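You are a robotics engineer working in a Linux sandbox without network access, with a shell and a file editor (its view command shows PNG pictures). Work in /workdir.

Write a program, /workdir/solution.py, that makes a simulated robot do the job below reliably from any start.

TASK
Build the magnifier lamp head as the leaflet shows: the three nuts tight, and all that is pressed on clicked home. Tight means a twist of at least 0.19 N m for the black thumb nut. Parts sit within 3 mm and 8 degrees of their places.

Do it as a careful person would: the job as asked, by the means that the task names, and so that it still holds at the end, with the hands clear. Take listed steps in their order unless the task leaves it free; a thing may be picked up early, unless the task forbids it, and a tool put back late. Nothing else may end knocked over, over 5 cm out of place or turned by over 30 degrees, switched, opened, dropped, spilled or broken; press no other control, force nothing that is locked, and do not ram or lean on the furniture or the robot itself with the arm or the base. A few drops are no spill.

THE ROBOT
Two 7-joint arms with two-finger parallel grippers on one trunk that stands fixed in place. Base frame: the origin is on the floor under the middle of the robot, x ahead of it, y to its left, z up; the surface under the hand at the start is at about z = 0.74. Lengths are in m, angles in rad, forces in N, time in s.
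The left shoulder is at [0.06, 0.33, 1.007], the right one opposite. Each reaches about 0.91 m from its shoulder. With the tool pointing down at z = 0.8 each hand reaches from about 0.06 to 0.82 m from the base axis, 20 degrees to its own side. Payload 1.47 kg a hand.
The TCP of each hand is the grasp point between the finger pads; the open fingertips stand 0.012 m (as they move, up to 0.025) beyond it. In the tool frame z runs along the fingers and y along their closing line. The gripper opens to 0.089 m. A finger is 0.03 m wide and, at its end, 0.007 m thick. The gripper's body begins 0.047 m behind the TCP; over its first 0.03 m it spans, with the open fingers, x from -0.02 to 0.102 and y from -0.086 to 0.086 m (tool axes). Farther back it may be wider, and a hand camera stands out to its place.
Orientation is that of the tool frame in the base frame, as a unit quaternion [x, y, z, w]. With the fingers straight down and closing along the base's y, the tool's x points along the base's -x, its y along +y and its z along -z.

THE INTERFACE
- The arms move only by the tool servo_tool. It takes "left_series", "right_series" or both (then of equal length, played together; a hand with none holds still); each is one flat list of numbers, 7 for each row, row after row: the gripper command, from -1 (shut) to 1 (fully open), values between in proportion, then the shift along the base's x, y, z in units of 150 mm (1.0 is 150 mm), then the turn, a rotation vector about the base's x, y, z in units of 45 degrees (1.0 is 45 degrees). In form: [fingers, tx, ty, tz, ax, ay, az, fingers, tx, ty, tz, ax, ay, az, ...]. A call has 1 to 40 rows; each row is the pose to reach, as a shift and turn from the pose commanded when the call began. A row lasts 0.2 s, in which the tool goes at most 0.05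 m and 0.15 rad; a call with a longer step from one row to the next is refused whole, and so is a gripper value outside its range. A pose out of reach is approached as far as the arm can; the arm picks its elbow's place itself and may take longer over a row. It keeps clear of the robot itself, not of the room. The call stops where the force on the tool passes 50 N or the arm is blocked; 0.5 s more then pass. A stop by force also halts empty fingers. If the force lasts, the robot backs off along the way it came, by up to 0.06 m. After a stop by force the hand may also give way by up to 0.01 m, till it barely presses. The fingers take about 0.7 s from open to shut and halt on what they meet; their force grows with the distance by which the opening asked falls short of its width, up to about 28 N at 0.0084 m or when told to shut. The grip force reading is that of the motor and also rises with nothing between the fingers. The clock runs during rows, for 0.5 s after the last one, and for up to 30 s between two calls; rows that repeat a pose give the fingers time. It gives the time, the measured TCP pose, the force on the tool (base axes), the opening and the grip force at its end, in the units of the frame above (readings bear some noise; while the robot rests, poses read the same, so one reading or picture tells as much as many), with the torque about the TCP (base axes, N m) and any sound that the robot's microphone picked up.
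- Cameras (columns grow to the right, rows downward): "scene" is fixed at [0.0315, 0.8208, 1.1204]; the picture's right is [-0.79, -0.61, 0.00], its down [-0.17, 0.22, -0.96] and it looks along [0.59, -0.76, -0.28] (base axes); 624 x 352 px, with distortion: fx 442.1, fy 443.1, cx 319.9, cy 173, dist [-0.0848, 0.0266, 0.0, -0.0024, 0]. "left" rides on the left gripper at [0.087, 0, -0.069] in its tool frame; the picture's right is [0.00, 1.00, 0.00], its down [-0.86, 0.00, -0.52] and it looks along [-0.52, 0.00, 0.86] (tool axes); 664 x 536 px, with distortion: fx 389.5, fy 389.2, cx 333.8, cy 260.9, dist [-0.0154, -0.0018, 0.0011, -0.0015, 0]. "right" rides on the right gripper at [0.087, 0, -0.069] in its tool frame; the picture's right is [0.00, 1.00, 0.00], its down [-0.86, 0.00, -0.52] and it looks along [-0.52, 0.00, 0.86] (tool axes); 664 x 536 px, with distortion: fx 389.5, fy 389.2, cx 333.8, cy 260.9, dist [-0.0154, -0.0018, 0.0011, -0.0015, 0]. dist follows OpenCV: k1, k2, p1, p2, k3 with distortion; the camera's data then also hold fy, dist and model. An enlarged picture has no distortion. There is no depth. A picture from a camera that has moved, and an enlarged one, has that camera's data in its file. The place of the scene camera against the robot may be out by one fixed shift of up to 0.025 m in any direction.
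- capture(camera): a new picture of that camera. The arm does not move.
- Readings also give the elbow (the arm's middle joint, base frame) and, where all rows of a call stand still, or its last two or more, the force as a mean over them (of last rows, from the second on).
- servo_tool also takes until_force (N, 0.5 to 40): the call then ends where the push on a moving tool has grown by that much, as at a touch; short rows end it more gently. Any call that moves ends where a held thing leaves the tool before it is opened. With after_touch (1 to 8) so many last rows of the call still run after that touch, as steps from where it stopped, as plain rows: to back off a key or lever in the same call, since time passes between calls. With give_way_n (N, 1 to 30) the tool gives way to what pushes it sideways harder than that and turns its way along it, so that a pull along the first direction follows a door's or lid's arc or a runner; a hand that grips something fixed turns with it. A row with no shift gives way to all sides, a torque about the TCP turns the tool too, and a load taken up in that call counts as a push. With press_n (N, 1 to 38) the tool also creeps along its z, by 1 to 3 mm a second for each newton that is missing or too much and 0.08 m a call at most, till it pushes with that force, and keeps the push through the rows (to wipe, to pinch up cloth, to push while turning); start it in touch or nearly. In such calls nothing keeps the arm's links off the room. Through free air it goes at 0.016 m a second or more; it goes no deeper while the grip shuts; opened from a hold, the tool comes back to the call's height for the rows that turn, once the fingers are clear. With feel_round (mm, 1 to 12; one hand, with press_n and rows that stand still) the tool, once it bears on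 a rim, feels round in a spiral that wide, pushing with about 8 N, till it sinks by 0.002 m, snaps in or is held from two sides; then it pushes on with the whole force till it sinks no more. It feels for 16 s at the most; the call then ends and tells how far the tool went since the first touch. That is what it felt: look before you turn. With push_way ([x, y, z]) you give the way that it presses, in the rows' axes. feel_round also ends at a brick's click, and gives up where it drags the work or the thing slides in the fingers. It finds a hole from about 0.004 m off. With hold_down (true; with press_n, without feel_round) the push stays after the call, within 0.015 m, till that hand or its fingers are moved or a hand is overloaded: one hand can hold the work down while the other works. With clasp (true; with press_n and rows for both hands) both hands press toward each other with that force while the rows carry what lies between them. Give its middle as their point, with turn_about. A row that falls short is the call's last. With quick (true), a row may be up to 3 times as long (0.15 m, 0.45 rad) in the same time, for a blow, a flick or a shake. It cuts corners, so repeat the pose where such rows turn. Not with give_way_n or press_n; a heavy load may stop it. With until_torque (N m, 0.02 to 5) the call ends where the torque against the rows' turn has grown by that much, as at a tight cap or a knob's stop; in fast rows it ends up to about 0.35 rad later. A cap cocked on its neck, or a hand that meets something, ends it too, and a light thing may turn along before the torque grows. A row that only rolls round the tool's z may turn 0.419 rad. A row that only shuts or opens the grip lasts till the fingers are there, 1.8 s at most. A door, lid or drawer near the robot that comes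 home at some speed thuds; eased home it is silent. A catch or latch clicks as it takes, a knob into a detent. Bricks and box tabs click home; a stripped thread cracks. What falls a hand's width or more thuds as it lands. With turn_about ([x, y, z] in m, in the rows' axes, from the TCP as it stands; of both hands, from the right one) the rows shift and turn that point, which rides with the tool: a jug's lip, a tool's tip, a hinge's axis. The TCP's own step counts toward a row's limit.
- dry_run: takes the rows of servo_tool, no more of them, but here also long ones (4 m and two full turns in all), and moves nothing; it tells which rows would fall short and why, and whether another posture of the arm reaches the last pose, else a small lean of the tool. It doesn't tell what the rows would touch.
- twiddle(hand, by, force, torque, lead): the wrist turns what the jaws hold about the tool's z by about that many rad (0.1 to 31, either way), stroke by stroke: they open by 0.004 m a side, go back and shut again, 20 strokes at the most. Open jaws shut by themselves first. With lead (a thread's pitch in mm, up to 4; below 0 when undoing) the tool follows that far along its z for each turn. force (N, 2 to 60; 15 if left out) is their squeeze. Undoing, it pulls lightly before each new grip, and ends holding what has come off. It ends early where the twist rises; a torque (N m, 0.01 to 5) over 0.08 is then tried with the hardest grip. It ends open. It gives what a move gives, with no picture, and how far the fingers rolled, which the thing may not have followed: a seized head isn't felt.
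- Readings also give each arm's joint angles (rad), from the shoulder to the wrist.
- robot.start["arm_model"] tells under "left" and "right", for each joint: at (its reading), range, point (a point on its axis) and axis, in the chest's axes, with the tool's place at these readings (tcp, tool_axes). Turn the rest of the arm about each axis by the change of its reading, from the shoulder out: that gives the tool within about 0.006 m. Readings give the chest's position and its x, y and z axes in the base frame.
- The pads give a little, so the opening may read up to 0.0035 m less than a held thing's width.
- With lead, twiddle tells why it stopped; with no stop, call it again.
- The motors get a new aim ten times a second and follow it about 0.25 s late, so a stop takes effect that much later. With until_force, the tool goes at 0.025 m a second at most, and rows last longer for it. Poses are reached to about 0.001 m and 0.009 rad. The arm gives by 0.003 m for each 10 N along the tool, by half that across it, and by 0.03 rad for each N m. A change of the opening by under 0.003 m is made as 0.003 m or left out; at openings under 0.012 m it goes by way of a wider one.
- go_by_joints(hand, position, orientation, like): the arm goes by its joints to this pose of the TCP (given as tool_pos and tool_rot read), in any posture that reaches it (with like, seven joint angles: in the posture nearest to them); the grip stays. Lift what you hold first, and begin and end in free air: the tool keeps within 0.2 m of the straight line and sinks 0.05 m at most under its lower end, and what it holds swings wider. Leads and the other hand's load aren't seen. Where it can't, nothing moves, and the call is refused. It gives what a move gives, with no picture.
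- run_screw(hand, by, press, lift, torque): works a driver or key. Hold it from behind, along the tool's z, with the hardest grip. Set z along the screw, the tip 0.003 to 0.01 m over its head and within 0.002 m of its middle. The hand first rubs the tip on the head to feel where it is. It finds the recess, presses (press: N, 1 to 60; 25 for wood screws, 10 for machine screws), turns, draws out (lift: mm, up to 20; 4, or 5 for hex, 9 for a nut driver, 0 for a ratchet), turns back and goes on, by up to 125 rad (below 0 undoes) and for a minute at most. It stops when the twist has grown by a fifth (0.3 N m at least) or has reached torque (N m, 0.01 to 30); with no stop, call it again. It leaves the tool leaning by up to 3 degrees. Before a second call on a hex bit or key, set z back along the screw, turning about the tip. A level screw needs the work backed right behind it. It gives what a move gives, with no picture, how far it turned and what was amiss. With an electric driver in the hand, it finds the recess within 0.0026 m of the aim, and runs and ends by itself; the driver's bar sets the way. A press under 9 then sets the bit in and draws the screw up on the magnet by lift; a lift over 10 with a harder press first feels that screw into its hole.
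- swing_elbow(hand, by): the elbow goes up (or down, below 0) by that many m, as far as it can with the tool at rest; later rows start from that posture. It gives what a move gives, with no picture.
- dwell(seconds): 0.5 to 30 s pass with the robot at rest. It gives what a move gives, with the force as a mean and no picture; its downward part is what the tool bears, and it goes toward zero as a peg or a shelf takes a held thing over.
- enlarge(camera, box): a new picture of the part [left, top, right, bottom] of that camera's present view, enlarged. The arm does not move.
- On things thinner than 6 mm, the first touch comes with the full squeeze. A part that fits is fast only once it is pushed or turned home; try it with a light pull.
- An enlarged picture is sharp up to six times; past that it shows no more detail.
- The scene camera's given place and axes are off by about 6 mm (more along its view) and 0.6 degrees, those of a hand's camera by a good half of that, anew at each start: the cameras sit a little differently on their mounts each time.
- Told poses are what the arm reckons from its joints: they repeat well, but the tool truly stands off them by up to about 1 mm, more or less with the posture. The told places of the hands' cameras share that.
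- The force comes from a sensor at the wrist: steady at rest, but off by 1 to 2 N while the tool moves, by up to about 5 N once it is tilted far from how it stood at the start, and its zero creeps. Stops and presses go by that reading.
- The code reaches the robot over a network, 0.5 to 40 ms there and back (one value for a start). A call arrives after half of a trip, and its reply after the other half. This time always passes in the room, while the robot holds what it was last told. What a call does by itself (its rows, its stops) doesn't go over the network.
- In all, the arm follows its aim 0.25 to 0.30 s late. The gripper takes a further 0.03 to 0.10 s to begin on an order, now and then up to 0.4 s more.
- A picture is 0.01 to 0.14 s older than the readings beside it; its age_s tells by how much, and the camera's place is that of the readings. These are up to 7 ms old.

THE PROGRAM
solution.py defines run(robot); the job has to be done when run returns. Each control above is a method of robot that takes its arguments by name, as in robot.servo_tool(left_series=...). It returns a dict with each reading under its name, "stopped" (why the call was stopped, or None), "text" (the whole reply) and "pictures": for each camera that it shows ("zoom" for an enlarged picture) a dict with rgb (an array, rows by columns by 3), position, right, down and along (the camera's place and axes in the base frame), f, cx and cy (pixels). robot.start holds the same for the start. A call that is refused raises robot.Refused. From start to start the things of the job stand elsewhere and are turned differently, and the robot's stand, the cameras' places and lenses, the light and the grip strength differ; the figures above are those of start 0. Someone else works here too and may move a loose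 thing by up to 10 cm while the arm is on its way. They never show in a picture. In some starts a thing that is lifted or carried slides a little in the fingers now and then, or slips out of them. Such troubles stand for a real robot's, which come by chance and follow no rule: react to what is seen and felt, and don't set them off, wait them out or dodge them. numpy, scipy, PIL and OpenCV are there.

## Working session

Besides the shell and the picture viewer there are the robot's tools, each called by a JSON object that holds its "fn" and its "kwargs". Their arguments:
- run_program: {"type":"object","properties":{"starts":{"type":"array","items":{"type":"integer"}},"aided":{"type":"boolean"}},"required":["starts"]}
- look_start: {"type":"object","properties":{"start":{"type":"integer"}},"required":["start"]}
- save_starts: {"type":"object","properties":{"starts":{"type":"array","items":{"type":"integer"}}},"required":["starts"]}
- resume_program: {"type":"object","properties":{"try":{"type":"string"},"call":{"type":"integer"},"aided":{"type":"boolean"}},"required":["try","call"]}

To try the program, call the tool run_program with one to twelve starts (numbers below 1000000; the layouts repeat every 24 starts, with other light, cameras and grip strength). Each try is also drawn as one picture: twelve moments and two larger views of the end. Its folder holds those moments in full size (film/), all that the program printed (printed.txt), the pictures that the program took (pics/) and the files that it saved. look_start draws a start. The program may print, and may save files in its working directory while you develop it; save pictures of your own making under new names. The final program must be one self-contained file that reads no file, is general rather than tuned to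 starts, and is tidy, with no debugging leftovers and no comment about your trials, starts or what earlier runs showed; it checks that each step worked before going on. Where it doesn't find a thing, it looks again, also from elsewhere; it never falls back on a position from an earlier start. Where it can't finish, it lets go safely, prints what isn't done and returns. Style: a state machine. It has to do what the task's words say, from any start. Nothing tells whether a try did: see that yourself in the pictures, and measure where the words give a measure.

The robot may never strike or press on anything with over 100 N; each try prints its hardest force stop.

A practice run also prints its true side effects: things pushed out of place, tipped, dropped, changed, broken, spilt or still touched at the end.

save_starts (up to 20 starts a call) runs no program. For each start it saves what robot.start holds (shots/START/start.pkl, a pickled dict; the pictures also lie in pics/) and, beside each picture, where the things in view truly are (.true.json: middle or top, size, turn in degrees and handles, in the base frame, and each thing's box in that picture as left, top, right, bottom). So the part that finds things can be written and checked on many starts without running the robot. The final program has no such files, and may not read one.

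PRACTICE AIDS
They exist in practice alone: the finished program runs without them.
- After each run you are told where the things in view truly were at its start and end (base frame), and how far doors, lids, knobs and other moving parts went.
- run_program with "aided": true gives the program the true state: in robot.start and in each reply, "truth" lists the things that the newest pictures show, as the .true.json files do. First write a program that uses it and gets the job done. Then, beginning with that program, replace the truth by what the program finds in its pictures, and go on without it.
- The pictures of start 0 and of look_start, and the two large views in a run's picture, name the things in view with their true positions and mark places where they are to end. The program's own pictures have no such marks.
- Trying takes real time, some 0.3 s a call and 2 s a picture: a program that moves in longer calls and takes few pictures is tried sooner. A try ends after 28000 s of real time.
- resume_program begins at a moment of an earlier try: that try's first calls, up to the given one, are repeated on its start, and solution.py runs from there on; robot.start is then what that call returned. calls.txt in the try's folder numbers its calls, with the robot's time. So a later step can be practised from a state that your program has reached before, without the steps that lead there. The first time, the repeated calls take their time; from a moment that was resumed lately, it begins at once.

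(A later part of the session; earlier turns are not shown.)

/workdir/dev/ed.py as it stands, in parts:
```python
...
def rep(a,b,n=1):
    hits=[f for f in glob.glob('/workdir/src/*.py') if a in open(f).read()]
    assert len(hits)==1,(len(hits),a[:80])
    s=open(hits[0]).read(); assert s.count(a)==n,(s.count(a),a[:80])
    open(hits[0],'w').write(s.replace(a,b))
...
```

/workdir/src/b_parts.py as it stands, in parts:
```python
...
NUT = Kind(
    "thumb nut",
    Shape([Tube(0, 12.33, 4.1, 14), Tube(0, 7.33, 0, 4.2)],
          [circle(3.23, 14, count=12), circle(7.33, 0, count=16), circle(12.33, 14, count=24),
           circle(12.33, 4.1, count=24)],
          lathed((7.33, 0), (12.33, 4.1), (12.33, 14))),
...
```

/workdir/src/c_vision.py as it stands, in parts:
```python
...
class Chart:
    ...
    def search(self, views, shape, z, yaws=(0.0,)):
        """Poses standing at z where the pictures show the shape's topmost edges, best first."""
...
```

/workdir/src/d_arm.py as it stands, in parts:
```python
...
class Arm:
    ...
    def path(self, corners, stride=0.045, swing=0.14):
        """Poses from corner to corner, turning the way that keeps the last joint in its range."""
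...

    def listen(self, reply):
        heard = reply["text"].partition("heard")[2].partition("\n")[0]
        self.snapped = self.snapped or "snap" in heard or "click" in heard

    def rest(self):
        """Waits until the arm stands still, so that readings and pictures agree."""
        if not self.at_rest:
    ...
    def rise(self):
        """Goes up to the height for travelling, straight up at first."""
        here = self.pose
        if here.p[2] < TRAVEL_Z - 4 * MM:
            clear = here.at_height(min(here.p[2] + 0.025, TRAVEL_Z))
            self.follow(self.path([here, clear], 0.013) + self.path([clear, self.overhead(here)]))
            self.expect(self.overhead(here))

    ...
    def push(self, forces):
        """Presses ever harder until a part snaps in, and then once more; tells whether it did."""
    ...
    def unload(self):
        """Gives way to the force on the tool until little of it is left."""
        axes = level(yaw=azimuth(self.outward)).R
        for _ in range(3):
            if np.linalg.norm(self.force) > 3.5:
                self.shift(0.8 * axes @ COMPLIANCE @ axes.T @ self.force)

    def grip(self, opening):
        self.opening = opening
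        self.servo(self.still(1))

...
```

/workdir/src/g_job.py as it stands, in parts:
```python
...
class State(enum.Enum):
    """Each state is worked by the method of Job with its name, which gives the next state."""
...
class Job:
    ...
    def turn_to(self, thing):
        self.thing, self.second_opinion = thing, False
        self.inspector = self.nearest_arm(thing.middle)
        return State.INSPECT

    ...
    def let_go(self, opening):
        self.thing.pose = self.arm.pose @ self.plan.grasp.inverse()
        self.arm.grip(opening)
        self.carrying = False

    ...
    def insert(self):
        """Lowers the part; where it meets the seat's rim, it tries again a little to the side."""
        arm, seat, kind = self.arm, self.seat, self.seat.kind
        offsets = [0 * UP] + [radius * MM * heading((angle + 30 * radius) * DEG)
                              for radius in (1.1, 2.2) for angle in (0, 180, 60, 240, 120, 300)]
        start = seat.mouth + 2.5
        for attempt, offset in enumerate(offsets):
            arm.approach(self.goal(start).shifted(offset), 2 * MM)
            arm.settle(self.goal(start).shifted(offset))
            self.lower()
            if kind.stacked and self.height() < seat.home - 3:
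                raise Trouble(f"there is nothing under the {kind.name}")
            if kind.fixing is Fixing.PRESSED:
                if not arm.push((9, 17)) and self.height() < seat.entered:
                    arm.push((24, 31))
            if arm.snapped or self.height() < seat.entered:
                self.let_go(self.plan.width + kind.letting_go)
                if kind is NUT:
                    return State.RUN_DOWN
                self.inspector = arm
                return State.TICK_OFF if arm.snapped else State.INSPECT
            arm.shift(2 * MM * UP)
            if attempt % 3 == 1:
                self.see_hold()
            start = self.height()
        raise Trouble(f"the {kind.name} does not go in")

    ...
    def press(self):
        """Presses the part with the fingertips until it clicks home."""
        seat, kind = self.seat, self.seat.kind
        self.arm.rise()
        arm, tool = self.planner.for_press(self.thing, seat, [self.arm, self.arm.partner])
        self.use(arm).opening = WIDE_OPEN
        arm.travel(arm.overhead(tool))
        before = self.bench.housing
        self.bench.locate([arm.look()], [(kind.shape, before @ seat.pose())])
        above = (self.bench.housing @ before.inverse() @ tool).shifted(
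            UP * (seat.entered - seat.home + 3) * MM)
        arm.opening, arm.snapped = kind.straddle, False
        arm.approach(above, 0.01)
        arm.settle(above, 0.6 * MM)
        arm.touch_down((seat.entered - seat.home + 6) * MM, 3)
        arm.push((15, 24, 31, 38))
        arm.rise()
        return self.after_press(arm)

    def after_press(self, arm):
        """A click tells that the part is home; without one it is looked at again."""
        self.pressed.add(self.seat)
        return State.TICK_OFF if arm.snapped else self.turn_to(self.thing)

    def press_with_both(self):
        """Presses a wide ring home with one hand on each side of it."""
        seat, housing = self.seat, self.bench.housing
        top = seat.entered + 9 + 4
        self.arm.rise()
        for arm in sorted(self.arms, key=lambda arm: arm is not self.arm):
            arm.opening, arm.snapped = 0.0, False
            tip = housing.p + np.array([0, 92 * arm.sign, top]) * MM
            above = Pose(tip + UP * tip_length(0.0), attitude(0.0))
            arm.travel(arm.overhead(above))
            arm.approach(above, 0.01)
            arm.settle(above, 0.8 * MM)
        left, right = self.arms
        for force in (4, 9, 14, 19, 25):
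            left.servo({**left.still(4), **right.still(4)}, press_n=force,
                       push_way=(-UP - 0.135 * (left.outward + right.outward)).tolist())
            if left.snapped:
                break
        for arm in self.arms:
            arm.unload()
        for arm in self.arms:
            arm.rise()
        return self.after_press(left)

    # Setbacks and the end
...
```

```bash
cd /workdir; cat > /tmp/st.py <<'EOF'
import re,glob,collections
st=collections.defaultdict(list)
for f in sorted(glob.glob('runs/04[23]*/log.txt')):
    kind=None; state=None; last=None
    for l in open(f):
        m=re.match(r'\s*[\d.]+ ([A-Z_]+) (.*?) #',l)
        if m: state,kind=m.group(1),m.group(2)
        m=re.search(r"\{'press_n': (\d+)\}.*heard: snap",l)
        if m: last=int(m.group(1))
        m=re.search(r'pushed \((.*?)\).*\] (True|False) (height ([\d.]+))?',l)
        if m:
            if m.group(2)=='True' and last is not None:
                st[(kind,state)].append((last,m.group(4))); last=None
            elif m.group(2)=='False' and '31' in m.group(1):
                st[(kind,state)].append(('no',m.group(4)))
for k,v in st.items():
    print(k,len(v))
    by=collections.defaultdict(list)
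    for a,b in v: by[a].append(float(b) if b else None)
    for a,b in by.items(): print('   ',a,len(b), sorted(x for x in b if x is not None)[:40])
EOF
python3 /tmp/st.py; grep -n "blocked" runs/04[23]*/log.txt | cut -c1-220 | head -30
```

```text
('yellow bulb unit', 'INSERT') 71
    24 32 [7.1, 7.1, 7.1, 7.2, 7.2, 7.4, 7.4, 7.5, 7.5, 7.5, 7.6, 7.6, 7.6, 7.6, 7.6, 7.7, 7.7, 7.7, 7.7, 7.7, 7.7, 7.7, 7.8, 7.9, 7.9, 7.9, 7.9, 8.0, 8.0, 8.0, 8.2, 8.4]
    31 23 [5.7, 5.9, 6.1, 6.1, 6.1, 6.2, 6.2, 6.2, 6.3, 6.4, 6.5, 6.5, 6.8, 6.9, 6.9, 7.0, 7.1, 7.2, 7.3, 7.4, 7.6, 7.6, 7.6]
    17 16 [7.8, 7.8, 7.8, 7.8, 7.8, 7.9, 7.9, 7.9, 7.9, 7.9, 8.0, 8.1, 8.1, 8.2, 8.3, 8.4]
('purple bulb unit', 'INSERT') 68
    17 19 [7.3, 7.4, 7.5, 7.6, 7.6, 7.7, 7.7, 7.7, 7.7, 7.8, 7.9, 7.9, 7.9, 8.0, 8.0, 8.0, 8.0, 8.1, 8.1]
    31 23 [5.8, 6.0, 6.0, 6.1, 6.3, 6.4, 6.4, 6.4, 6.4, 6.6, 6.7, 6.7, 6.8, 6.8, 6.8, 6.9, 7.0, 7.2, 7.3, 7.3, 7.4, 7.4, 7.5]
    24 26 [7.3, 7.3, 7.4, 7.4, 7.5, 7.5, 7.6, 7.6, 7.6, 7.6, 7.6, 7.7, 7.7, 7.7, 7.7, 7.7, 7.8, 7.8, 7.8, 7.8, 7.9, 8.0, 8.0, 8.0, 8.1, 8.3]
('fuse', 'INSERT') 22
    17 9 [6.9, 7.8, 7.8, 7.9, 8.0, 8.0, 8.0, 8.2, 8.2]
    31 4 [6.7, 6.9, 7.4, 7.6]
    24 9 [7.3, 7.4, 7.6, 7.8, 7.9, 8.3, 8.4, 8.5, 9.0]
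('lamp driver', 'INSERT') 22
    24 7 [7.0, 7.2, 7.5, 7.6, 7.7, 8.1, 8.9]
    31 14 [6.7, 6.8, 6.9, 6.9, 7.0, 7.0, 7.1, 7.1, 7.2, 7.4, 7.5, 7.7, 7.8, 8.8]
    no 1 [9.0]
('neck hood', 'INSERT') 22
    24 9 [7.4, 7.7, 7.9, 7.9, 7.9, 7.9, 8.0, 8.0, 8.3]
    31 12 [6.7, 6.7, 6.8, 6.9, 7.0, 7.0, 7.0, 7.1, 7.1, 7.2, 7.2, 7.3]
    no 1 [8.6]
('dimmer knob', 'INSERT') 22
    24 4 [35.7, 35.8, 36.0, 36.1]
    31 11 [27.8, 30.9, 30.9, 30.9, 31.0, 31.4, 31.6, 32.1, 32.1, 32.6, 33.3]
    17 6 [35.7, 35.9, 36.1, 36.2, 36.2, 36.7]
    no 1 [31.9]
('lamp driver', 'PRESS') 1
    31 1 []
('neck hood', 'PRESS') 6
    31 1 []
    no 5 []
('dimmer knob', 'PRESS') 1
    31 1 []
runs/042_start31/log.txt:631: 2512.4    #2002 r {'press_n': 31} [729.6 107.2 794. ] F [4.7, 1.8, 0.3] Tz -0.02 gap 0.032 heard: snap | stopped in row 4 (right hand): the arm was blocked; the commanded pose is now the mea
runs/042_start32/log.txt:605: 2504.9    #2025 r {'press_n': 31} [727.7  54.9 793.8] F [0.5, 1.1, -1.4] Tz 0.02 gap 0.0319 heard: snap | stopped in row 4 (right hand): the arm was blocked; the commanded pose is now the me
runs/042_start37/log.txt:585: 2317.3    #1865 l {'press_n': 31} [736.6 -44.  791.2] F [-0.5, 0.5, -1.5] Tz -0.07 gap 0.0489 heard: snap | stopped in row 4 (left hand): the arm was blocked; the commanded pose is now the m
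runs/043_start33/log.txt:670: 2811.6    #2203 r {'press_n': 31} [745.5  -5.9 794.4] F [-0.9, -0.1, -0.4] Tz -0.01 gap 0.032 stopped in row 4 (right hand): the arm was blocked; the commanded pose is now the measured one
runs/043_start33/log.txt:697: 2873.8    #2252 l {'press_n': 31} [753.5  -5.1 790.3] F [1.0, 0.6, -0.6] Tz -0.04 gap 0.0488 stopped in row 4 (left hand): the arm was blocked; the commanded pose is now the measured one
runs/043_start35/log.txt:592: 2411.9    #1943 r {'press_n': 31} [778.9 -21.4 792.2] F [2.3, -0.1, 1.2] Tz -0.01 gap 0.018 stopped in row 4 (right hand): the arm was blocked; the commanded pose is now the measured one
runs/043_start35/log.txt:637: 2572.1    #2068 r {'press_n': 31} [751.9 -20.7 792.5] F [0.8, 0.3, 2.4] Tz 0.01 gap 0.0319 stopped in row 4 (right hand): the arm was blocked; the commanded pose is now the measured one
runs/043_start35/log.txt:690: 2718.7    #2193 r {'press_n': 31} [765.8 -22.4 810.7] F [1.7, 0.5, 1.3] Tz -0.02 gap 0.022 stopped in row 4 (right hand): the arm was blocked; the commanded pose is now the measured one
runs/043_start38/log.txt:611: 2384.9    #1925 r {'press_n': 31} [727.8  55.9 794.4] F [2.7, -0.1, -0.6] Tz 0.18 gap 0.0319 stopped in row 4 (right hand): the arm was blocked; the commanded pose is now the measured one
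runs/043_start42/log.txt:642: 2503.5    #2034 r {'press_n': 31} [727.8  57.3 797.3] F [0.6, 2.6, 0.2] Tz -0.09 gap 0.0318 stopped in row 4 (right hand): the arm was blocked; the commanded pose is now the measured one
runs/043_start42/log.txt:668: 2571.4    #2088 l {'press_n': 31} [741.1  57.7 792.6] F [1.0, 0.3, 0.2] Tz 0.0 gap 0.0486 stopped in row 4 (left hand): the arm was blocked; the commanded pose is now the measured one
runs/043_start48/log.txt:568: 2297.8    #1870 r {'press_n': 31} [757.2  58.3 795.6] F [-0.9, 0.2, 0.4] Tz 0.04 gap 0.0181 heard: snap | stopped in row 4 (right hand): the arm was blocked; the commanded pose is now the me
runs/043_start48/log.txt:593: 2363.3    #1928 r {'press_n': 31} [727.9  58.6 795.3] F [-0.6, -0.9, 0.0] Tz 0.09 gap 0.0321 stopped in row 4 (right hand): the arm was blocked; the commanded pose is now the measured one
runs/043_start49/log.txt:727: 2831.0    #2277 l {'press_n': 38} [748.   54.6 814. ] F [0.2, 0.3, 2.2] Tz -0.06 gap 0.014 stopped in row 4 (left hand): the arm was blocked; the commanded pose is now the measured one
runs/043_start49/log.txt:751: 2943.1    #2343 l {'press_n': 38} [750.9  60.8 813.6] F [-0.9, -0.3, 2.4] Tz -0.05 gap 0.014 stopped in row 4 (left hand): the arm was blocked; the commanded pose is now the measured one
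runs/043_start49/log.txt:774: 3029.9    #2402 l {'press_n': 38} [747.7  54.2 813.9] F [0.2, 0.3, 0.8] Tz -0.03 gap 0.014 stopped in row 4 (left hand): the arm was blocked; the commanded pose is now the measured one
runs/043_start49/log.txt:796: 3112.2    #2459 l {'press_n': 38} [749.7  60.7 813. ] F [-0.6, -0.2, 2.9] Tz -0.06 gap 0.0144 stopped in row 4 (left hand): the arm was blocked; the commanded pose is now the measured one
runs/043_start49/log.txt:820: 3199.0    #2525 l {'press_n': 38} [750.4  60.7 813.3] F [-0.6, -0.8, 1.5] Tz -0.06 gap 0.0144 stopped in row 4 (left hand): the arm was blocked; the commanded pose is now the measured one
runs/043_start57/log.txt:649: 2599.7    #2089 l {'press_n': 31} [754.   -7.3 789. ] F [0.1, 1.5, 0.5] Tz -0.19 gap 0.0488 stopped in row 4 (left hand): the arm was blocked; the commanded pose is now the measured one
runs/043_start59/log.txt:619: 2562.3    #2003 r {'press_n': 31} [751.6 -20.2 796.1] F [-0.2, -0.3, 0.5] Tz 0.04 gap 0.0319 stopped in row 4 (right hand): the arm was blocked; the commanded pose is now the measured one
runs/043_start59/log.txt:646: 2629.7    #2054 l {'press_n': 31} [759.1 -20.1 790.1] F [-0.9, -0.2, 0.6] Tz 0.01 gap 0.0487 stopped in row 4 (left hand): the arm was blocked; the commanded pose is now the measured one
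runs/043_start59/log.txt:685: 2734.7    #2144 r {'press_n': 31} [773.7 -18.9 830.5] F [0.0, -1.1, 1.3] Tz 0.06 gap 0.0 heard: snap | stopped in row 4 (right hand): the arm was blocked; the commanded pose is now the measu
```

```bash
cd /workdir; grep -n "PRESS neck" runs/043_start49/log.txt | head -3; awk '/INSERT neck hood/{f=1} f{print; n++} n>48{exit}' runs/043_start49/log.txt | cut -c1-230
```

```text
699: 2732.1 PRESS neck hood #2202 l tw -103/-115 elbow 1.12 [ 0.1  0.6 -0.6]
721: 2814.2 PRESS neck hood #2263 l tw -82/-90 elbow 1.13 [ 0.2  0.4 -0.3]
745: 2928.1 PRESS neck hood #2331 l tw 87/90 elbow 1.13 [ 0.4 -0.1  0.1]
 2692.8 INSERT neck hood #2167 l tw 33/27 elbow 1.14 [ 0.3  0.2 -0.3]
 2702.2    #2178 l {'until_force': 3} [743.4  57.7 794.8] F [0.2, 0.2, 0.0] Tz -0.05 gap 0.0488 stopped in row 17 (left hand): TOUCHe now lies on the row's 
 2707.2   touch 3 [743.4  57.6 794.5] [ 0.1  0.2 -0.1] height 9.3
 2707.2    #2180 l {'press_n': 9} [743.4  57.9 794.5] F [-0.7, 0.2, 7.7] Tz -0.03 gap 0.0488 
 2708.5    #2181 l {'press_n': 17} [742.9  58.  794.4] F [0.8, -0.5, 15.3] Tz -0.04 gap 0.0488 
 2712.1   pushed (9, 17) [743.5  58.  794.4] [-0.2  0.   3.5] False height 9.2
 2712.1    #2185 l {'press_n': 24} [742.8  57.8 794.4] F [0.7, 0.0, 20.3] Tz -0.06 gap 0.0488 
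 2713.4    #2186 l {'press_n': 31} [742.5  58.1 793. ] F [1.5, 0.1, 28.8] Tz -0.06 gap 0.0488 
 2717.0   pushed (24, 31) [742.9  58.  793.7] [0.8 0.  6.6] False height 8.6
 2718.4 INSPECT neck hood #2190 l tw 35/27 elbow 1.13 [ 0.3  0.2 -0.3]
 2732.1   recognise neck hood [299, 300, 301] (array([747.7,  58.2, 777.8]), 0.2, np.float64(0.1)) was [747.9  57.7 777.3] TRUE [747.  58. 778.] T0 y-90.0 0.4s
 2732.1 DECIDE neck hood #2202 l tw -103/-115 elbow 1.12 [ 0.1  0.6 -0.6]
 2732.1 PRESS neck hood #2202 l tw -103/-115 elbow 1.12 [ 0.1  0.6 -0.6]
 2736.4   fit refit [302] 119/124 moved [0.2 0.1 0.1] [ 0.  -0.  -0.1] at [605.1  57.7 750.6]
 2741.3    #2211 l {'until_force': 3} [751.2  53.5 815. ] F [0.0, -0.1, 0.9] Tz -0.05 gap 0.0176 stopped in row 9 (left hand): TOUCHe now lies on the row's l
 2744.9   touch 3 [751.2  53.4 814.7] [-0.1  0.   0.7] 
 2744.9    #2213 l {'press_n': 15} [750.8  53.5 814.5] F [0.4, -0.6, 12.5] Tz -0.05 gap 0.0176 
 2746.2    #2214 l {'press_n': 24} [750.   53.2 813.9] F [1.0, 0.1, 22.0] Tz -0.07 gap 0.0184 
 2747.6    #2215 l {'press_n': 31} [748.1  52.8 813.3] F [1.0, -1.2, 29.5] Tz -0.04 gap 0.0164 heard: snap
 2749.6    #2216 l {'press_n': 31} [747.9  53.  813.3] F [4.4, -2.7, 30.4] Tz -0.04 gap 0.0159 
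 2753.2   pushed (15, 24, 31, 38) [749.8  52.9 813.1] [-0.9 -0.3  8.3] True 
 2753.2    #2220 l {} [747.8  53.8 842.7] F [-0.1, 0.1, -0.1] Tz -0.05 gap 0.0176 stopped in row 3 (left hand): the held thing left the tool; the commanded pose is now the measured one
 2754.4 TROUBLE the left hand did not get where it was sent
 2754.4 RECOVER neck hood #2220 l tw -40/-53 elbow 1.14 [-0.   0.5 -0.2]
 2756.5 CALIBRATE neck hood #2222 l tw -40/-53 elbow 1.15 [-0.   0.5 -0.2]
 2756.5 SURVEY neck hood #2222 l tw -40/-53 elbow 1.15 [-0.   0.5 -0.2]
 2798.2   stock [303, 304, 305, 306, 307, 308, 309, 310] neck h(749,52) diffus(697,319) dimmer(771,-23) housing [604.7  57.3 750.3] tilt 0.0 az 0 yaw 0.0 mat [651.5  57.  750. ] [164.  399.5   0. ] 0.0 4.3s
 2798.2 DRAW_NEAR neck hood #2253 l tw 3/-0 elbow 1.23 [ 0.3  0.2 -0.1]
 2798.2 CHOOSE neck hood #2253 l tw 3/-0 elbow 1.23 [ 0.3  0.2 -0.1]
 2798.2 REOPEN neck hood #2253 l tw 3/-0 elbow 1.23 [ 0.3  0.2 -0.1]
 2798.2 CHOOSE neck hood #2253 l tw 3/-0 elbow 1.23 [ 0.3  0.2 -0.1]
 2798.2 INSPECT neck hood #2253 l tw 3/-0 elbow 1.23 [ 0.3  0.2 -0.1]
 2814.2   recognise neck hood [312, 313, 314] (array([747.9,  58.1, 776.4]), 0.1, np.float64(0.2)) was [748.1  57.4 777.1] TRUE [747.  58. 777.] T0 y-90.0 0.4s
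 2814.2 DECIDE neck hood #2263 l tw -82/-90 elbow 1.13 [ 0.2  0.4 -0.3]
 2814.2 PRESS neck hood #2263 l tw -82/-90 elbow 1.13 [ 0.2  0.4 -0.3]
 2818.2   fit refit [315] 119/123 moved [0.  0.6 0.3] [ 0.  -0.  -0.1] at [604.8  57.9 750.6]
 2826.5   touch 3 [750.8  54.4 813.3] [-0.5  0.1  2.7] 
 2826.5    #2274 l {'press_n': 15} [750.5  54.4 813.2] F [-1.2, 1.3, 13.3] Tz -0.06 gap 0.0176 
 2827.8    #2275 l {'press_n': 24} [749.9  54.3 813.2] F [0.8, -0.1, 22.4] Tz -0.03 gap 0.0184 
 2829.2    #2276 l {'press_n': 31} [748.   53.8 812.8] F [-1.7, 0.3, 31.4] Tz -0.04 gap 0.0188 
 2831.0    #2277 l {'press_n': 38} [748.   54.6 814. ] F [0.2, 0.3, 2.2] Tz -0.06 gap 0.014 stopped in row 4 (left hand): the arm was blocked; the commanded pose is now the measured one
 2832.9   pushed (15, 24, 31, 38) [748.   54.6 813.7] [0.2 0.3 2.2] False 
 2832.9    #2278 l {} [747.5  53.9 822.2] F [0.0, 0.0, -0.1] Tz -0.06 gap 0.018 stopped in row 1 (left hand): the held thing left the tool; the commanded pose is now the measured one
 2833.5 TROUBLE the left hand did not get where it was sent
 2833.5 RECOVER neck hood #2278 l tw -45/-53 elbow 1.15 [ 0.   0.4 -0. ]
 2835.6 CALIBRATE neck hood #2280 l tw -44/-53 elbow 1.16 [ 0.   0.4 -0. ]
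 2835.6 SURVEY neck hood #2280 l tw -44/-53 elbow 1.16 [ 0.   0.4 -0. ]
 2878.8   stock [316, 317, 318, 319, 320, 321, 322, 323] neck h(748,57) diffus(697,319) dimmer(771,-22) housing [604.9  57.6 750.2] tilt 0.0 az 0 yaw 0.0 mat [651.5  57.  750. ] [164.  399.5   0. ] 0.0 59.7s
 2878.8 DRAW_NEAR neck hood #2311 l tw 4/-0 elbow 1.23 [ 0.3  0.2 -0.1]
```

```bash
cd /workdir; for d in runs/04[23]*; do echo "== $d"; awk '/CHOOSE diffuser/{f=1} f' $d/log.txt | grep -E "see_hold|TROUBLE|INSERT|touch 3|heard|DONE|fit pick" | cut -c1-170; done | head -190; grep -n "def fit_held" -A28 src/c_vision.py
```

```text
== runs/042_start26
 2603.8   fit pick [262] 89/95 moved [0.  0.  0.1] [-0.1 -0.   0. ] at [726.2 412.4 759.2]
 2626.0   fit see_hold [264] 47/54 moved [0.8 0.  0.5] [ 0.6 -0.1  0. ] 0.0s TRUE none seen [602.8  57.7 795.6]
 2626.0 INSERT diffuser ring #2121 l tw 86/86 elbow 1.26 [ 0.4  0.  -0. ]
 2635.0   touch 3 [535.7  95.1 809.5] [-0.1 -0.7  0.4] height 23.3
 2665.3    #2151 l {'press_n': 14} [600.7 149.4 805. ] F [-1.9, 2.4, 13.7] Tz 0.02 gap 0.0 heard: snap
 2665.3    #2151 r {'press_n': 14} [600.2 -35.3 804.9] F [-3.0, -5.1, 14.3] Tz 0.07 gap 0.0 heard: snap
 2673.7   DONE diffuser ring [602.7  57.3 781.7] TRUE none
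== runs/042_start27
 2472.7   fit pick [250] 77/85 moved [ 0.  -0.5  0.1] [-0.  -0.  -0.2] at [703.4 443.8 759.2]
 2495.0   fit see_hold [252] 43/49 moved [-0.3  0.2  0.4] [ 0.6  0.2 -0. ] 0.0s TRUE none seen [603.4 158.7 796. ]
 2495.0 INSERT diffuser ring #1984 l tw 73/74 elbow 1.27 [ 0.3 -0.1  0. ]
 2511.7   touch 3 [537.7 198.4 809.4] [0.3 0.5 0.9] height 23.3
 2542.7    #2021 l {'press_n': 14} [602.5 250.3 807.9] F [-2.1, 2.5, 14.4] Tz -0.04 gap 0.0 heard: snap
 2542.7    #2021 r {'press_n': 14} [600.8  66.4 803.9] F [-1.1, -1.6, 12.6] Tz -0.01 gap 0.0 heard: snap
 2551.5   DONE diffuser ring [603.5 158.7 781.4] TRUE none
== runs/042_start28
 2441.1   fit pick [251] 87/90 moved [ 0.4 -0.2  0. ] [ 0.  -0.1 -0.3] at [696.6 369.2 759.4]
 2457.1   fit see_hold [253] 41/54 moved [-0.2  0.1  0.4] [ 0.5  0.6 -0. ] 0.0s TRUE none seen [603.2 108.8 795.1]
 2457.1 INSERT diffuser ring #2000 l tw 83/80 elbow 1.27 [ 0.2  0.1 -0.1]
 2462.6   touch 3 [537.1 148.1 808.6] [ 0.  -1.   0.7] height 23.6
 2491.5    #2025 l {'press_n': 14} [602.3 200.8 807.9] F [-3.7, 1.7, 15.1] Tz -0.02 gap 0.0 heard: snap
 2491.5    #2025 r {'press_n': 14} [601.6  17.5 807.3] F [-1.3, -1.0, 13.1] Tz 0.03 gap 0.0 heard: snap
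 2499.9   DONE diffuser ring [603.3 109.5 781.5] TRUE none
== runs/042_start29
 2537.8   fit pick [264] 91/93 moved [ 0.5 -0.1 -0.1] [ 0.   0.  -0.3] at [696.3 418.4 759.6]
 2561.0   fit see_hold [266] 53/56 moved [0.2 0.1 1.9] [ 1.3 -0.3 -1.2] 0.4s TRUE none seen [604.3 156.7 794.7]
 2561.0 INSERT diffuser ring #2052 l tw 74/76 elbow 1.27 [ 0.4 -0.1  0. ]
 2570.7   touch 3 [536.8 196.1 809.9] [-0.4 -0.4  1.2] height 23.0
 2603.4    #2084 l {'press_n': 14} [601.5 249.3 805. ] F [-2.0, 2.3, 14.1] Tz -0.03 gap 0.0 heard: snap
 2603.4    #2084 r {'press_n': 14} [600.6  64.6 805.3] F [0.1, -2.6, 13.0] Tz -0.05 gap 0.0 heard: snap
 2612.7   DONE diffuser ring [603.2 157.4 781.8] TRUE none
== runs/042_start30
 2726.7   fit pick [259] 85/88 moved [ 0.2  0.2 -0.1] [ 0.1  0.  -0. ] at [695.9 270.1 759.2]
 2742.9   fit see_hold [261] 39/47 moved [-0.4 -0.1  1.6] [ 1.4 -0.1 -3.1] 0.5s TRUE none seen [602.1   9.6 794. ]
 2742.9 INSERT diffuser ring #2139 l tw 100/90 elbow 1.24 [ 0.1  0.4 -0.3]
 2754.6   touch 3 [539.2  51.7 809.2] [-0.2  0.2  1. ] height 23.8
 2785.5    #2171 l {'press_n': 14} [601.5 101.  805.2] F [-1.7, 3.4, 13.5] Tz -0.03 gap 0.0 heard: snap
 2785.5    #2171 r {'press_n': 14} [601.4 -82.8 807.4] F [-2.4, -3.2, 14.2] Tz 0.0 gap 0.0 heard: snap
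 2794.2   DONE diffuser ring [602.9   9.  781.2] TRUE none
== runs/042_start31
 2686.7   fit pick [270] 90/96 moved [ 0.3 -0.1  0.1] [-0.  -0.1 -0.5] at [714.8 426.4 759.3]
 2708.6   fit see_hold [272] 50/54 moved [1.1 0.  1.1] [ 0.9 -0.  -0.1] 0.4s TRUE none seen [605.9 109.  793.6]
 2708.6 INSERT diffuser ring #2173 l tw 81/81 elbow 1.27 [0.4 0.  0. ]
 2714.3   touch 3 [538.5 145.9 809.5] [-0.6  0.1  1.2] height 23.2
 2746.5    #2200 l {'press_n': 19} [603.9 200.1 805. ] F [-3.8, 3.8, 20.7] Tz -0.02 gap 0.0 heard: snap
 2746.5    #2200 r {'press_n': 19} [603.9  14.7 803.3] F [-1.3, -3.1, 19.4] Tz 0.03 gap 0.0 heard: snap
 2755.7   DONE diffuser ring [605.5 107.9 781.8] TRUE none
== runs/042_start32
 2662.7   fit pick [261] 85/93 moved [ 0.2 -0.3  0. ] [-0.  -0.1  0.1] at [697.  318.1 759.4]
 2678.5   fit see_hold [263] 30/51 moved [ 0.4  0.1 -0.2] [ 0.3 -0.4  0. ] 0.5s TRUE none seen [604.5  56.4 796.8]
 2678.5 TROUBLE the diffuser ring has moved in the fingers
 2780.9   fit pick [279] 88/93 moved [ 0.2 -0.4  0.1] [-0.2 -0.1 -0.1] at [676.1 300.7 759.3]
 2799.9   fit see_hold [281] 45/52 moved [0.2 0.  0.1] [ 0.3 -0.1  0. ] 0.0s TRUE none seen [604.3  56.9 795.7]
 2799.9 INSERT diffuser ring #2251 l tw 86/85 elbow 1.26 [ 0.4  0.1 -0. ]
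 2812.6   touch 3 [538.8  96.1 809.1] [0.8 1.1 0.2] height 23.1
 2845.7    #2288 l {'press_n': 14} [602.  148.3 806. ] F [-0.2, 4.1, 13.2] Tz -0.05 gap 0.0 heard: snap
 2845.7    #2288 r {'press_n': 14} [602.9 -35.  806. ] F [-0.7, -1.0, 14.6] Tz 0.07 gap 0.0 heard: snap
 2855.1   DONE diffuser ring [604.1  56.6 781.8] TRUE none
== runs/042_start33
== runs/042_start34
 2883.4   fit pick [302] 84/88 moved [ 0.3  0.  -0.1] [ 0.2  0.1 -0.1] at [706.1 310.4 759.1]
 2900.9   fit see_hold [304] 41/46 moved [-0.4  0.1  0. ] [ 0.3  0.6 -0.1] 0.0s TRUE none seen [600.3  60.3 795.4]
 2900.9 INSERT diffuser ring #2368 l tw 77/86 elbow 1.26 [ 0.8 -0.4  0.2]
 2915.2   touch 3 [534.9  99.8 809.1] [ 0.7 -0.1 -0.2] height 23.8
 2943.8    #2402 l {'press_n': 14} [598.  152.3 804.4] F [-1.0, 1.6, 12.9] Tz -0.02 gap 0.0 heard: snap
 2943.8    #2402 r {'press_n': 14} [599.5 -29.4 807.2] F [-2.5, -3.2, 13.3] Tz 0.01 gap 0.0 heard: snap
 2952.9   DONE diffuser ring [600.6  60.9 781.4] TRUE none
== runs/042_start35
== runs/042_start36
 2619.9   fit pick [261] 83/84 moved [ 0. -0. -0.] [ 0.1 -0.1 -0.3] at [596.3 219.2 759.5]
 2636.1   fit see_hold [263] 50/51 moved [-1.2  0.   1.5] [ 1.1 -0.2  1.8] 0.4s TRUE none seen [502.4 -40.5 793.4]
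 2636.1 INSERT diffuser ring #2113 l tw 45/32 elbow 1.25 [ 0.1  0.5 -0.3]
 2643.9   touch 3 [504.4  36.3 809.9] [0.2 0.7 0.9] height 22.8
 2675.5    #2141 l {'press_n': 14} [502.2  51.4 804.8] F [-2.0, 3.2, 11.0] Tz -0.08 gap 0.0 heard: snap
 2675.5    #2141 r {'press_n': 14} [ 502.  -132.6  804.7] F [-0.3, -5.1, 13.4] Tz 0.02 gap 0.0 heard: snap
 2683.3   DONE diffuser ring [503.7 -41.  781.5] TRUE none
== runs/042_start37
 2521.2   fit pick [261] 89/97 moved [-0.1 -0.6  0. ] [ 0.1 -0.1 -0.7] at [687.5 283.7 758.9]
 2538.7   fit see_hold [263] 40/55 moved [0.1 0.1 0.3] [ 0.5  0.2 -0. ] 0.5s TRUE none seen [604.5 -41.9 795. ]
 2538.7 INSERT diffuser ring #2042 l tw 34/27 elbow 1.20 [ 0.3  0.3 -0.2]
 2547.2   touch 3 [606.   34.9 808.5] [-0.5  0.2 -2.5] height 23.8
 2591.0    #2070 l {'press_n': 14} [602.6  50.7 804.9] F [-1.8, 3.6, 15.0] Tz -0.06 gap 0.0 heard: snap
 2591.0    #2070 r {'press_n': 14} [ 602.4 -133.5  804.7] F [-2.0, -2.6, 13.6] Tz 0.02 gap 0.0 heard: snap
 2600.4   DONE diffuser ring [604.1 -42.  781.6] TRUE none
== runs/043_start33
 2972.7   fit pick [313] 82/88 moved [ 0.2 -0.5  0.1] [-0.1  0.1 -0.1] at [746.  269.2 759.1]
 2989.2   fit see_hold [315] 42/46 moved [1.6 0.  0.7] [ 1.2 -0.2 -3.9] 0.4s TRUE none seen [623.7  -7.9 794.6]
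 2989.2 INSERT diffuser ring #2346 l tw 36/26 elbow 1.20 [ 0.2  0.4 -0.3]
 2998.9   touch 3 [624.   70.1 808.4] [-0.6  0.8 -0.2] height 22.9
 3031.2    #2376 l {'press_n': 14} [618.5  85.2 804.9] F [-2.5, 3.8, 14.8] Tz 0.01 gap 0.0 heard: snap
 3031.2    #2376 r {'press_n': 14} [619.4 -99.7 804.6] F [-3.0, -2.9, 13.5] Tz -0.02 gap 0.0 heard: snap
 3041.6   DONE diffuser ring [621.2  -7.4 781.7] TRUE none
== runs/043_start35
 2746.0   fit pick [270] 87/95 moved [ 0.3 -0.4  0.1] [0.  0.1 0. ] at [754.1 364.8 758.9]
 2762.9   fit see_hold [272] 21/52 moved [-0.1  0.1  0.1] [-0.1 -0.9 -0. ] 0.4s TRUE none seen [626.2 -19.3 795.9]
 2762.9 TROUBLE the diffuser ring has moved in the fingers
 2861.3   fit pick [288] 85/95 moved [ 0.  -0.3 -0. ] [ 0.2 -0.1 -0.1] at [653.1 227.5 759.1]
 2880.4   fit see_hold [290] 42/52 moved [-0.   0.1  0.4] [0.4 0.2 0. ] 0.0s TRUE none seen [626.2 -18.5 794.7]
 2880.4 INSERT diffuser ring #2311 l tw 28/25 elbow 1.20 [ 0.4  0.1 -0.1]
 2889.5   touch 3 [627.3  58.2 808.6] [ 0.9 -0.4  1.8] height 23.0
 2922.2    #2342 l {'press_n': 14} [624.7  74.5 804.9] F [0.5, 1.1, 13.8] Tz 0.0 gap 0.0 heard: snap
 2922.2    #2342 r {'press_n': 14} [ 623.9 -110.1  802.6] F [-1.3, -2.6, 14.7] Tz 0.0 gap 0.0 heard: snap
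 2932.0   DONE diffuser ring [626.  -18.  781.4] TRUE none
== runs/043_start38
 2531.8   fit pick [256] 86/90 moved [ 0.3 -0.3  0.1] [-0.  -0.  -0.2] at [696.4 318.6 759.3]
 2557.6   fit see_hold [258] 29/52 moved [ 0.   0.2 -0. ] [ 0.3 -0.3  0.1] 0.4s TRUE none seen [604.   57.  795.9]
 2557.6 TROUBLE the diffuser ring has moved in the fingers
 2651.1   fit pick [274] 86/90 moved [-0.1 -0.2  0.1] [-0.  -0.  -0.2] at [675.1 302.4 759.2]
 2672.0   fit see_hold [276] 50/53 moved [1.  0.2 1. ] [ 0.9 -0.1  2.2] 0.4s TRUE none seen [604.5  58.4 794.7]
 2672.0 INSERT diffuser ring #2160 l tw 86/85 elbow 1.26 [ 0.4  0.  -0. ]
 2689.3   touch 3 [535.1  93.3 809.1] [0.4 0.4 0.1] height 23.2
 2717.1    #2198 l {'press_n': 14} [602.1 149.7 804.9] F [-0.5, 3.0, 13.5] Tz -0.02 gap 0.0 heard: snap
 2717.1    #2198 r {'press_n': 14} [602.2 -34.  807.3] F [-1.4, -4.7, 12.9] Tz 0.05 gap 0.0 heard: snap
 2726.2   DONE diffuser ring [603.6  57.7 781.3] TRUE none
== runs/043_start39
 2698.8   fit pick [275] 85/90 moved [ 0.2  0.2 -0. ] [-0.  -0.2  0.2] at [578.6 291.5 759. ]
 2715.3   fit see_hold [277] 51/53 moved [0.1 0.1 1. ] [0.8 0.  4.2] 0.4s TRUE none seen [505.6 -42.1 795.1]
 2715.3 INSERT diffuser ring #2182 l tw 46/32 elbow 1.25 [ 0.   0.6 -0.3]
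 2725.1   touch 3 [501.1  35.9 808.9] [-0.7  0.7  1. ] height 23.5
 2764.0    #2210 l {'press_n': 14} [502.5  51.3 805.6] F [-3.3, 5.0, 14.9] Tz 0.02 gap 0.0 heard: snap
 2764.0    #2210 r {'press_n': 14} [ 504.1 -132.6  807.6] F [-0.8, -2.4, 12.7] Tz 0.05 gap 0.0 heard: snap
 2771.7   DONE diffuser ring [504.7 -41.2 780.5] TRUE none
== runs/043_start40
 2725.4   fit pick [282] 95/98 moved [-0.2  0.1  0.1] [-0.1 -0.  -0.7] at [495.8 218.8 759.4]
 2748.6   fit see_hold [284] 50/57 moved [-1.1 -0.1  0.8] [1.  0.1 0.3] 0.4s TRUE none seen [403.5 -42.4 795.4]
 2748.6 INSERT diffuser ring #2258 l tw 47/39 elbow 1.28 [ 0.1  0.6 -0.2]
 2765.4   touch 3 [406.7  34.9 811.4] [-1.3  0.3 -0.1] height 26.3
 2767.8   touch 3 [406.6  34.9 808.9] [-1.7  0.1  0.5] height 23.8
 2802.7    #2303 l {'press_n': 14} [402.7  50.  804.9] F [-3.0, 4.6, 14.4] Tz -0.03 gap 0.0 heard: snap
 2802.7    #2303 r {'press_n': 14} [ 403.  -134.1  804.9] F [-1.9, -4.0, 14.6] Tz 0.01 gap 0.0 heard: snap
 2810.4   DONE diffuser ring [404.1 -42.  781.6] TRUE none
== runs/043_start41
 2518.9   fit pick [254] 84/88 moved [-0.1 -0.1 -0.1] [ 0.1 -0.1 -0.1] at [595.4 218.8 759.5]
 2538.6   fit see_hold [256] 39/51 moved [-0.6  0.2 -0. ] [ 0.3  0.6 -0. ] 0.0s TRUE none seen [503.9 -42.2 795.5]
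 2538.6 INSERT diffuser ring #2083 l tw 46/32 elbow 1.25 [ 0.   0.6 -0.4]
 2553.0   touch 3 [506.4  35.  809.3] [ 0.6  1.  -0.4] height 23.3
 2582.3    #2117 l {'press_n': 14} [503.5  50.  806.8] F [-2.7, 4.7, 14.1] Tz -0.02 gap 0.0 heard: snap
 2582.3    #2117 r {'press_n': 14} [ 502.9 -134.   805.1] F [-2.6, -3.2, 14.2] Tz 0.03 gap 0.0 heard: snap
 2590.6   DONE diffuser ring [504.7 -41.8 781.4] TRUE none
== runs/043_start42
 2654.6   fit pick [282] 80/86 moved [ 0.6 -0.1 -0. ] [ 0.1  0.  -0.2] at [704.5 368.2 759.4]
 2669.8   fit see_hold [284] 48/51 moved [0.9 0.  1.1] [ 0.8 -0.2  4.3] 0.3s TRUE none seen [603.9  59.9 794.5]
 2669.8 INSERT diffuser ring #2174 l tw 87/86 elbow 1.26 [ 0.4  0.  -0. ]
 2676.2   touch 3 [533.8  91.2 809.6] [1.2 0.4 0.2] height 22.9
 2703.2    #2198 l {'press_n': 14} [600.6 150.8 804.9] F [-1.3, 3.5, 14.1] Tz -0.03 gap 0.0 heard: snap
 2703.2    #2198 r {'press_n': 14} [600.9 -34.2 804.8] F [-2.8, -1.8, 14.0] Tz 0.03 gap 0.0 heard: snap
 2712.2   DONE diffuser ring [603.2  58.  781.6] TRUE none
== runs/043_start43
 2572.3   fit pick [254] 80/84 moved [ 0.3 -0.3  0.1] [-0.1  0.1 -0.3] at [596.8 218.7 759. ]
 2593.7   fit see_hold [256] 39/46 moved [-0.5  0.2  0.1] [ 0.4  0.7 -0. ] 0.0s TRUE none seen [503.6 -44.9 795.6]
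 2593.7 INSERT diffuser ring #2097 l tw 42/33 elbow 1.25 [ 0.2  0.4 -0.2]
 2601.3   touch 3 [506.4  32.2 808.5] [ 2.3 -0.2  1.1] height 23.1
 2632.7    #2125 l {'press_n': 14} [503.9  47.1 807.7] F [-1.6, 3.0, 15.1] Tz -0.04 gap 0.0 heard: snap
 2632.7    #2125 r {'press_n': 14} [ 503.7 -137.4  804.3] F [-1.9, -5.0, 16.0] Tz 0.09 gap 0.0 heard: snap
 2640.7   DONE diffuser ring [504.2 -45.  781.3] TRUE none
== runs/043_start48
 2530.7   fit pick [254] 84/89 moved [ 0.  -0.6 -0. ] [0.1 0.  0.2] at [680.  312.  759.3]
 2555.5   fit see_hold [256] 45/51 moved [0.4 0.  0.5] [0.3 0.3 0. ] 0.0s TRUE none seen [602.7  58.9 795.9]
 2555.5 INSERT diffuser ring #2096 l tw 87/86 elbow 1.26 [ 0.4  0.1 -0. ]
 2572.4   touch 3 [536.4  97.2 809.4] [-0.6 -0.3  1.8] height 23.3
 2602.8    #2135 l {'press_n': 14} [600.9 150.8 804.3] F [-2.1, 1.1, 14.0] Tz -0.01 gap 0.0 heard: snap
 2602.8    #2135 r {'press_n': 14} [601.2 -32.4 807.7] F [-1.8, -3.2, 13.4] Tz 0.06 gap 0.0 heard: snap
 2612.0   DONE diffuser ring [602.8  59.4 781.2] TRUE none
== runs/043_start49
 3299.0   fit pick [389] 84/90 moved [ 0.3 -0.1  0. ] [-0.1 -0.  -0.1] at [696.7 318.8 759.4]
 3314.5   fit see_hold [391] 46/49 moved [-0.1  0.3  0.8] [ 0.6 -0.   2.2] 0.4s TRUE none seen [605.4  57.1 795.4]
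 3314.5 INSERT diffuser ring #2632 l tw 85/86 elbow 1.26 [ 0.5 -0.   0. ]
 3320.6   touch 3 [536.7  93.6 809. ] [-0.5  0.   0. ] height 23.2
 3352.2    #2659 l {'press_n': 14} [602.8 149.9 804.9] F [-2.8, 2.9, 14.5] Tz -0.12 gap 0.0 heard: snap
 3352.2    #2659 r {'press_n': 14} [601.8 -34.9 804.1] F [-2.3, -3.2, 14.5] Tz -0.01 gap 0.0 heard: snap
 3361.4   DONE diffuser ring [604.4  57.6 781.3] TRUE none
== runs/043_start57
 2696.4   fit pick [278] 88/92 moved [ 0.2  0.3 -0. ] [ 0.  -0.  -0.2] at [746.1 269.9 759.4]
 2713.8   fit see_hold [280] 48/51 moved [-0. -0.  3.] [ 1.6 -0.9 -4.1] 0.4s TRUE none seen [621.5  -8.  792.6]
 2713.8 INSERT diffuser ring #2188 l tw 98/92 elbow 1.23 [ 0.3  0.2 -0.2]
 2723.6   touch 3 [557.6  34.6 810. ] [-0.7  0.2 -0.1] height 23.2
 2751.1    #2216 l {'press_n': 14} [619.5  84.3 804.4] F [-2.7, 2.4, 14.0] Tz -0.04 gap 0.0 heard: snap
 2751.1    #2216 r {'press_n': 14} [ 619.9 -100.1  807.4] F [-2.0, -2.6, 13.6] Tz 0.04 gap 0.0 heard: snap
 2760.5   DONE diffuser ring [621.6  -8.2 781.2] TRUE none
== runs/043_start59
 2767.9   fit pick [273] 81/87 moved [0.2 0.1 0. ] [-0.   0.  -0.3] at [754.4 364.9 759.1]
 2793.8   fit see_hold [275] 36/47 moved [-0.7  0.2 -0.2] [ 0.5  0.5 -0. ] 0.0s TRUE none seen [627.2 -20.4 795.9]
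 2793.8 INSERT diffuser ring #2193 l tw 91/91 elbow 1.23 [ 0.6 -0.   0. ]
 2801.3   touch 3 [561.1  20.2 808.4] [ 0.3  0.7 -0.4] height 23.6
 2832.4    #2221 l {'press_n': 14} [624.5  73.1 804.7] F [-3.8, 3.7, 15.1] Tz 0.03 gap 0.0 heard: snap
 2832.4    #2221 r {'press_n': 14} [ 625.6 -111.1  807.6] F [-1.7, -3.1, 13.5] Tz 0.11 gap 0.0 heard: snap
 2842.2   DONE diffuser ring [626.9 -19.7 781.3] TRUE none
418:def fit_held(view, kind, expected):
419-    """The fit of a held part.  A ring shows enough to be found where it has slid in the pads."""
420-    still = fit([view], kind.shape, expected, (1, 0.5, 1, 1, 4, 1), (1.5, 1, 0.7, 0.7),
421-                axes=view.tool.R)
422-    if still.share > 0.75 or not isinstance(kind.body, Ring):
423-        return still
424-    (_, across, down), pad = view.tool.R.T, view.tool @ (UP * 0.015)
425-    fits = []
426-    for x, z, angle in itertools.product((0, -2, 2, -4, 4, -6, 6), (0, -3, 3, 6), (0, -8, 8)):
427-        pose = expected.shifted(-pad) @ level(yaw=x / kind.body.radius)
428-        pose = Pose(pad + down * z * MM, turn(across * angle * DEG)) @ pose
429-        fits.append(fit([view], kind.shape, pose, (4,) * 6, (2, 1.5, 1, 0.7, 0.7)))
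430-    return best_of([still, *(result for result in fits if result.share > 0.8)])
431-
432-
433-def paint_share(views, kind, pose):
434-    """How much of the part's top has the part's colour in the pictures, were it at this pose."""
435-    points = pose @ kind.shape.solids[0].lid()
436-    samples = np.concatenate([view.sample(view.painted(kind.paint), view.project(points)[None])[0]
437-                              [view.shows(points)] for view in views])
438-    return samples.mean() if len(samples) else 0.0
439-
440-
441-def recognise_large(views, kind, chart, cover, enough, allowed=lambda pose: True):
442-    """The best fit on the chart of a large part that has its colour.
443-
444-    It is sought flat on the mat, and askew if that does not give a fit with enough of a share.
445-    """
446-    yaws = np.arange(36 if kind.symmetry == 2 else 1) * 5 * DEG
```

```bash
cd /workdir; cat dev/ed.py; cat dev/build.sh; python3 - <<'EOF'
import sys
sys.path.insert(0,'dev')
from ed import *
rep('''    def listen(self, reply):
        heard = reply["text"].partition("heard")[2].partition("\\n")[0]
        self.snapped = self.snapped or "snap" in heard or "click" in heard
''','''    def listen(self, reply):
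        """Notes whether a part has snapped in, and has not popped out again."""
        heard = reply["text"].partition("heard")[2].partition("\\n")[0]
        self.snapped = (self.snapped or "snap" in heard or "click" in heard) and "pop" not in heard
''')
rep('''                self.let_go(self.plan.width + kind.letting_go)
                if kind is NUT:
''','''                self.let_go(self.plan.width + kind.letting_go)
                arm.rise()
                if kind is NUT:
''')
rep('''        arm.push((15, 24, 31, 38))
        arm.rise()
        return self.after_press(arm)

    def after_press(self, arm):
        """A click tells that the part is home; without one it is looked at again."""
        self.pressed.add(self.seat)
        return State.TICK_OFF if arm.snapped else self.turn_to(self.thing)
''','''        arm.push((15, 24, 31, 38))
        arm.grip(2 * kind.straddle)
        return self.after_press([arm])

    def after_press(self, arms):
        """A click tells that the part is home; without one it is looked at again."""
        self.pressed.add(self.seat)
        for arm in arms:
            arm.rise()
        return State.TICK_OFF if arms[0].snapped else self.turn_to(self.thing)
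''')
rep('''            arm.unload()
        for arm in self.arms:
            arm.rise()
        return self.after_press(left)
''','''            arm.unload()
        return self.after_press(self.arms)
''')
EOF
diff -r src src_bak_0530; cat runs/043_start49/calls.txt | sed -n '2200,2204p'; sed -n '2040,2058p' runs/043_start43/calls.txt | cut -c1-150
```

```text
import glob
def rep(a,b,n=1):
    hits=[f for f in glob.glob('/workdir/src/*.py') if a in open(f).read()]
    assert len(hits)==1,(len(hits),a[:80])
    s=open(hits[0]).read(); assert s.count(a)==n,(s.count(a),a[:80])
    open(hits[0],'w').write(s.replace(a,b))
def between(a,b,new):
    hits=[f for f in glob.glob('/workdir/src/*.py') if a in open(f).read()]
    assert len(hits)==1,(len(hits),a[:80])
    s=open(hits[0]).read(); assert s.count(a)==1,a
    i=s.index(a); j=s.index(b,i+1) if b else len(s)
    open(hits[0],'w').write(s[:i]+new+s[j:])
#!/bin/bash
# usage: build.sh [final] | build.sh "STEPS" LIMIT VERBOSE [extra patch file]
cd /workdir
if [ "$1" = final ]; then cat src/[a-z]_*.py > solution.py; else
(cat src/[a-z]_*.py; echo; echo "STEPS=${1:-None}; LIMIT=${2:-4000}; VERBOSE=${3:-0}"; cat dev/hooks.py $4) > solution.py; fi
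python3 -c "import ast;ast.parse(open('solution.py').read())" && (python3 -m pyflakes solution.py 2>/dev/null | head); wc -l solution.py
diff -r src/d_arm.py src_bak_0530/d_arm.py
166d165
<         """Notes whether a part has snapped in, and has not popped out again."""
168c167
<         self.snapped = (self.snapped or "snap" in heard or "click" in heard) and "pop" not in heard
---
>         self.snapped = self.snapped or "snap" in heard or "click" in heard
diff -r src/g_job.py src_bak_0530/g_job.py
482d481
<                 arm.rise()
656,657c655,656
<         arm.grip(2 * kind.straddle)
<         return self.after_press([arm])
---
>         arm.rise()
>         return self.after_press(arm)
659c658
<     def after_press(self, arms):
---
>     def after_press(self, arm):
662,664c661
<         for arm in arms:
<             arm.rise()
<         return State.TICK_OFF if arms[0].snapped else self.turn_to(self.thing)
---
>         return State.TICK_OFF if arm.snapped else self.turn_to(self.thing)
686c683,685
<         return self.after_press(self.arms)
---
>         for arm in self.arms:
>             arm.rise()
>         return self.after_press(left)
2200 2731.1 s servo_tool
2201 2732.1 s dwell
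2202 2732.2 s enlarge
2203 2732.8 s dry_run
2204 2735.4 s servo_tool
2040 2529.4 s enlarge
2041 2529.4 s enlarge
2042 2530.7 s servo_tool
2043 2531.7 s dwell
2044 2533.9 s servo_tool
2045 2535.0 s dwell
2046 2536.3 s servo_tool
2047 2537.7 s servo_tool
2048 2538.4 s servo_tool
2049 2539.2 s servo_tool
2050 2540.0 s servo_tool
2051 2541.3 s servo_tool
2052 2542.7 s servo_tool
2053 2544.0 s servo_tool
2054 2544.8 s servo_tool
2055 2545.6 s servo_tool
2056 2546.3 s servo_tool
2057 2547.9 s servo_tool
2058 2549.2 s servo_tool
```

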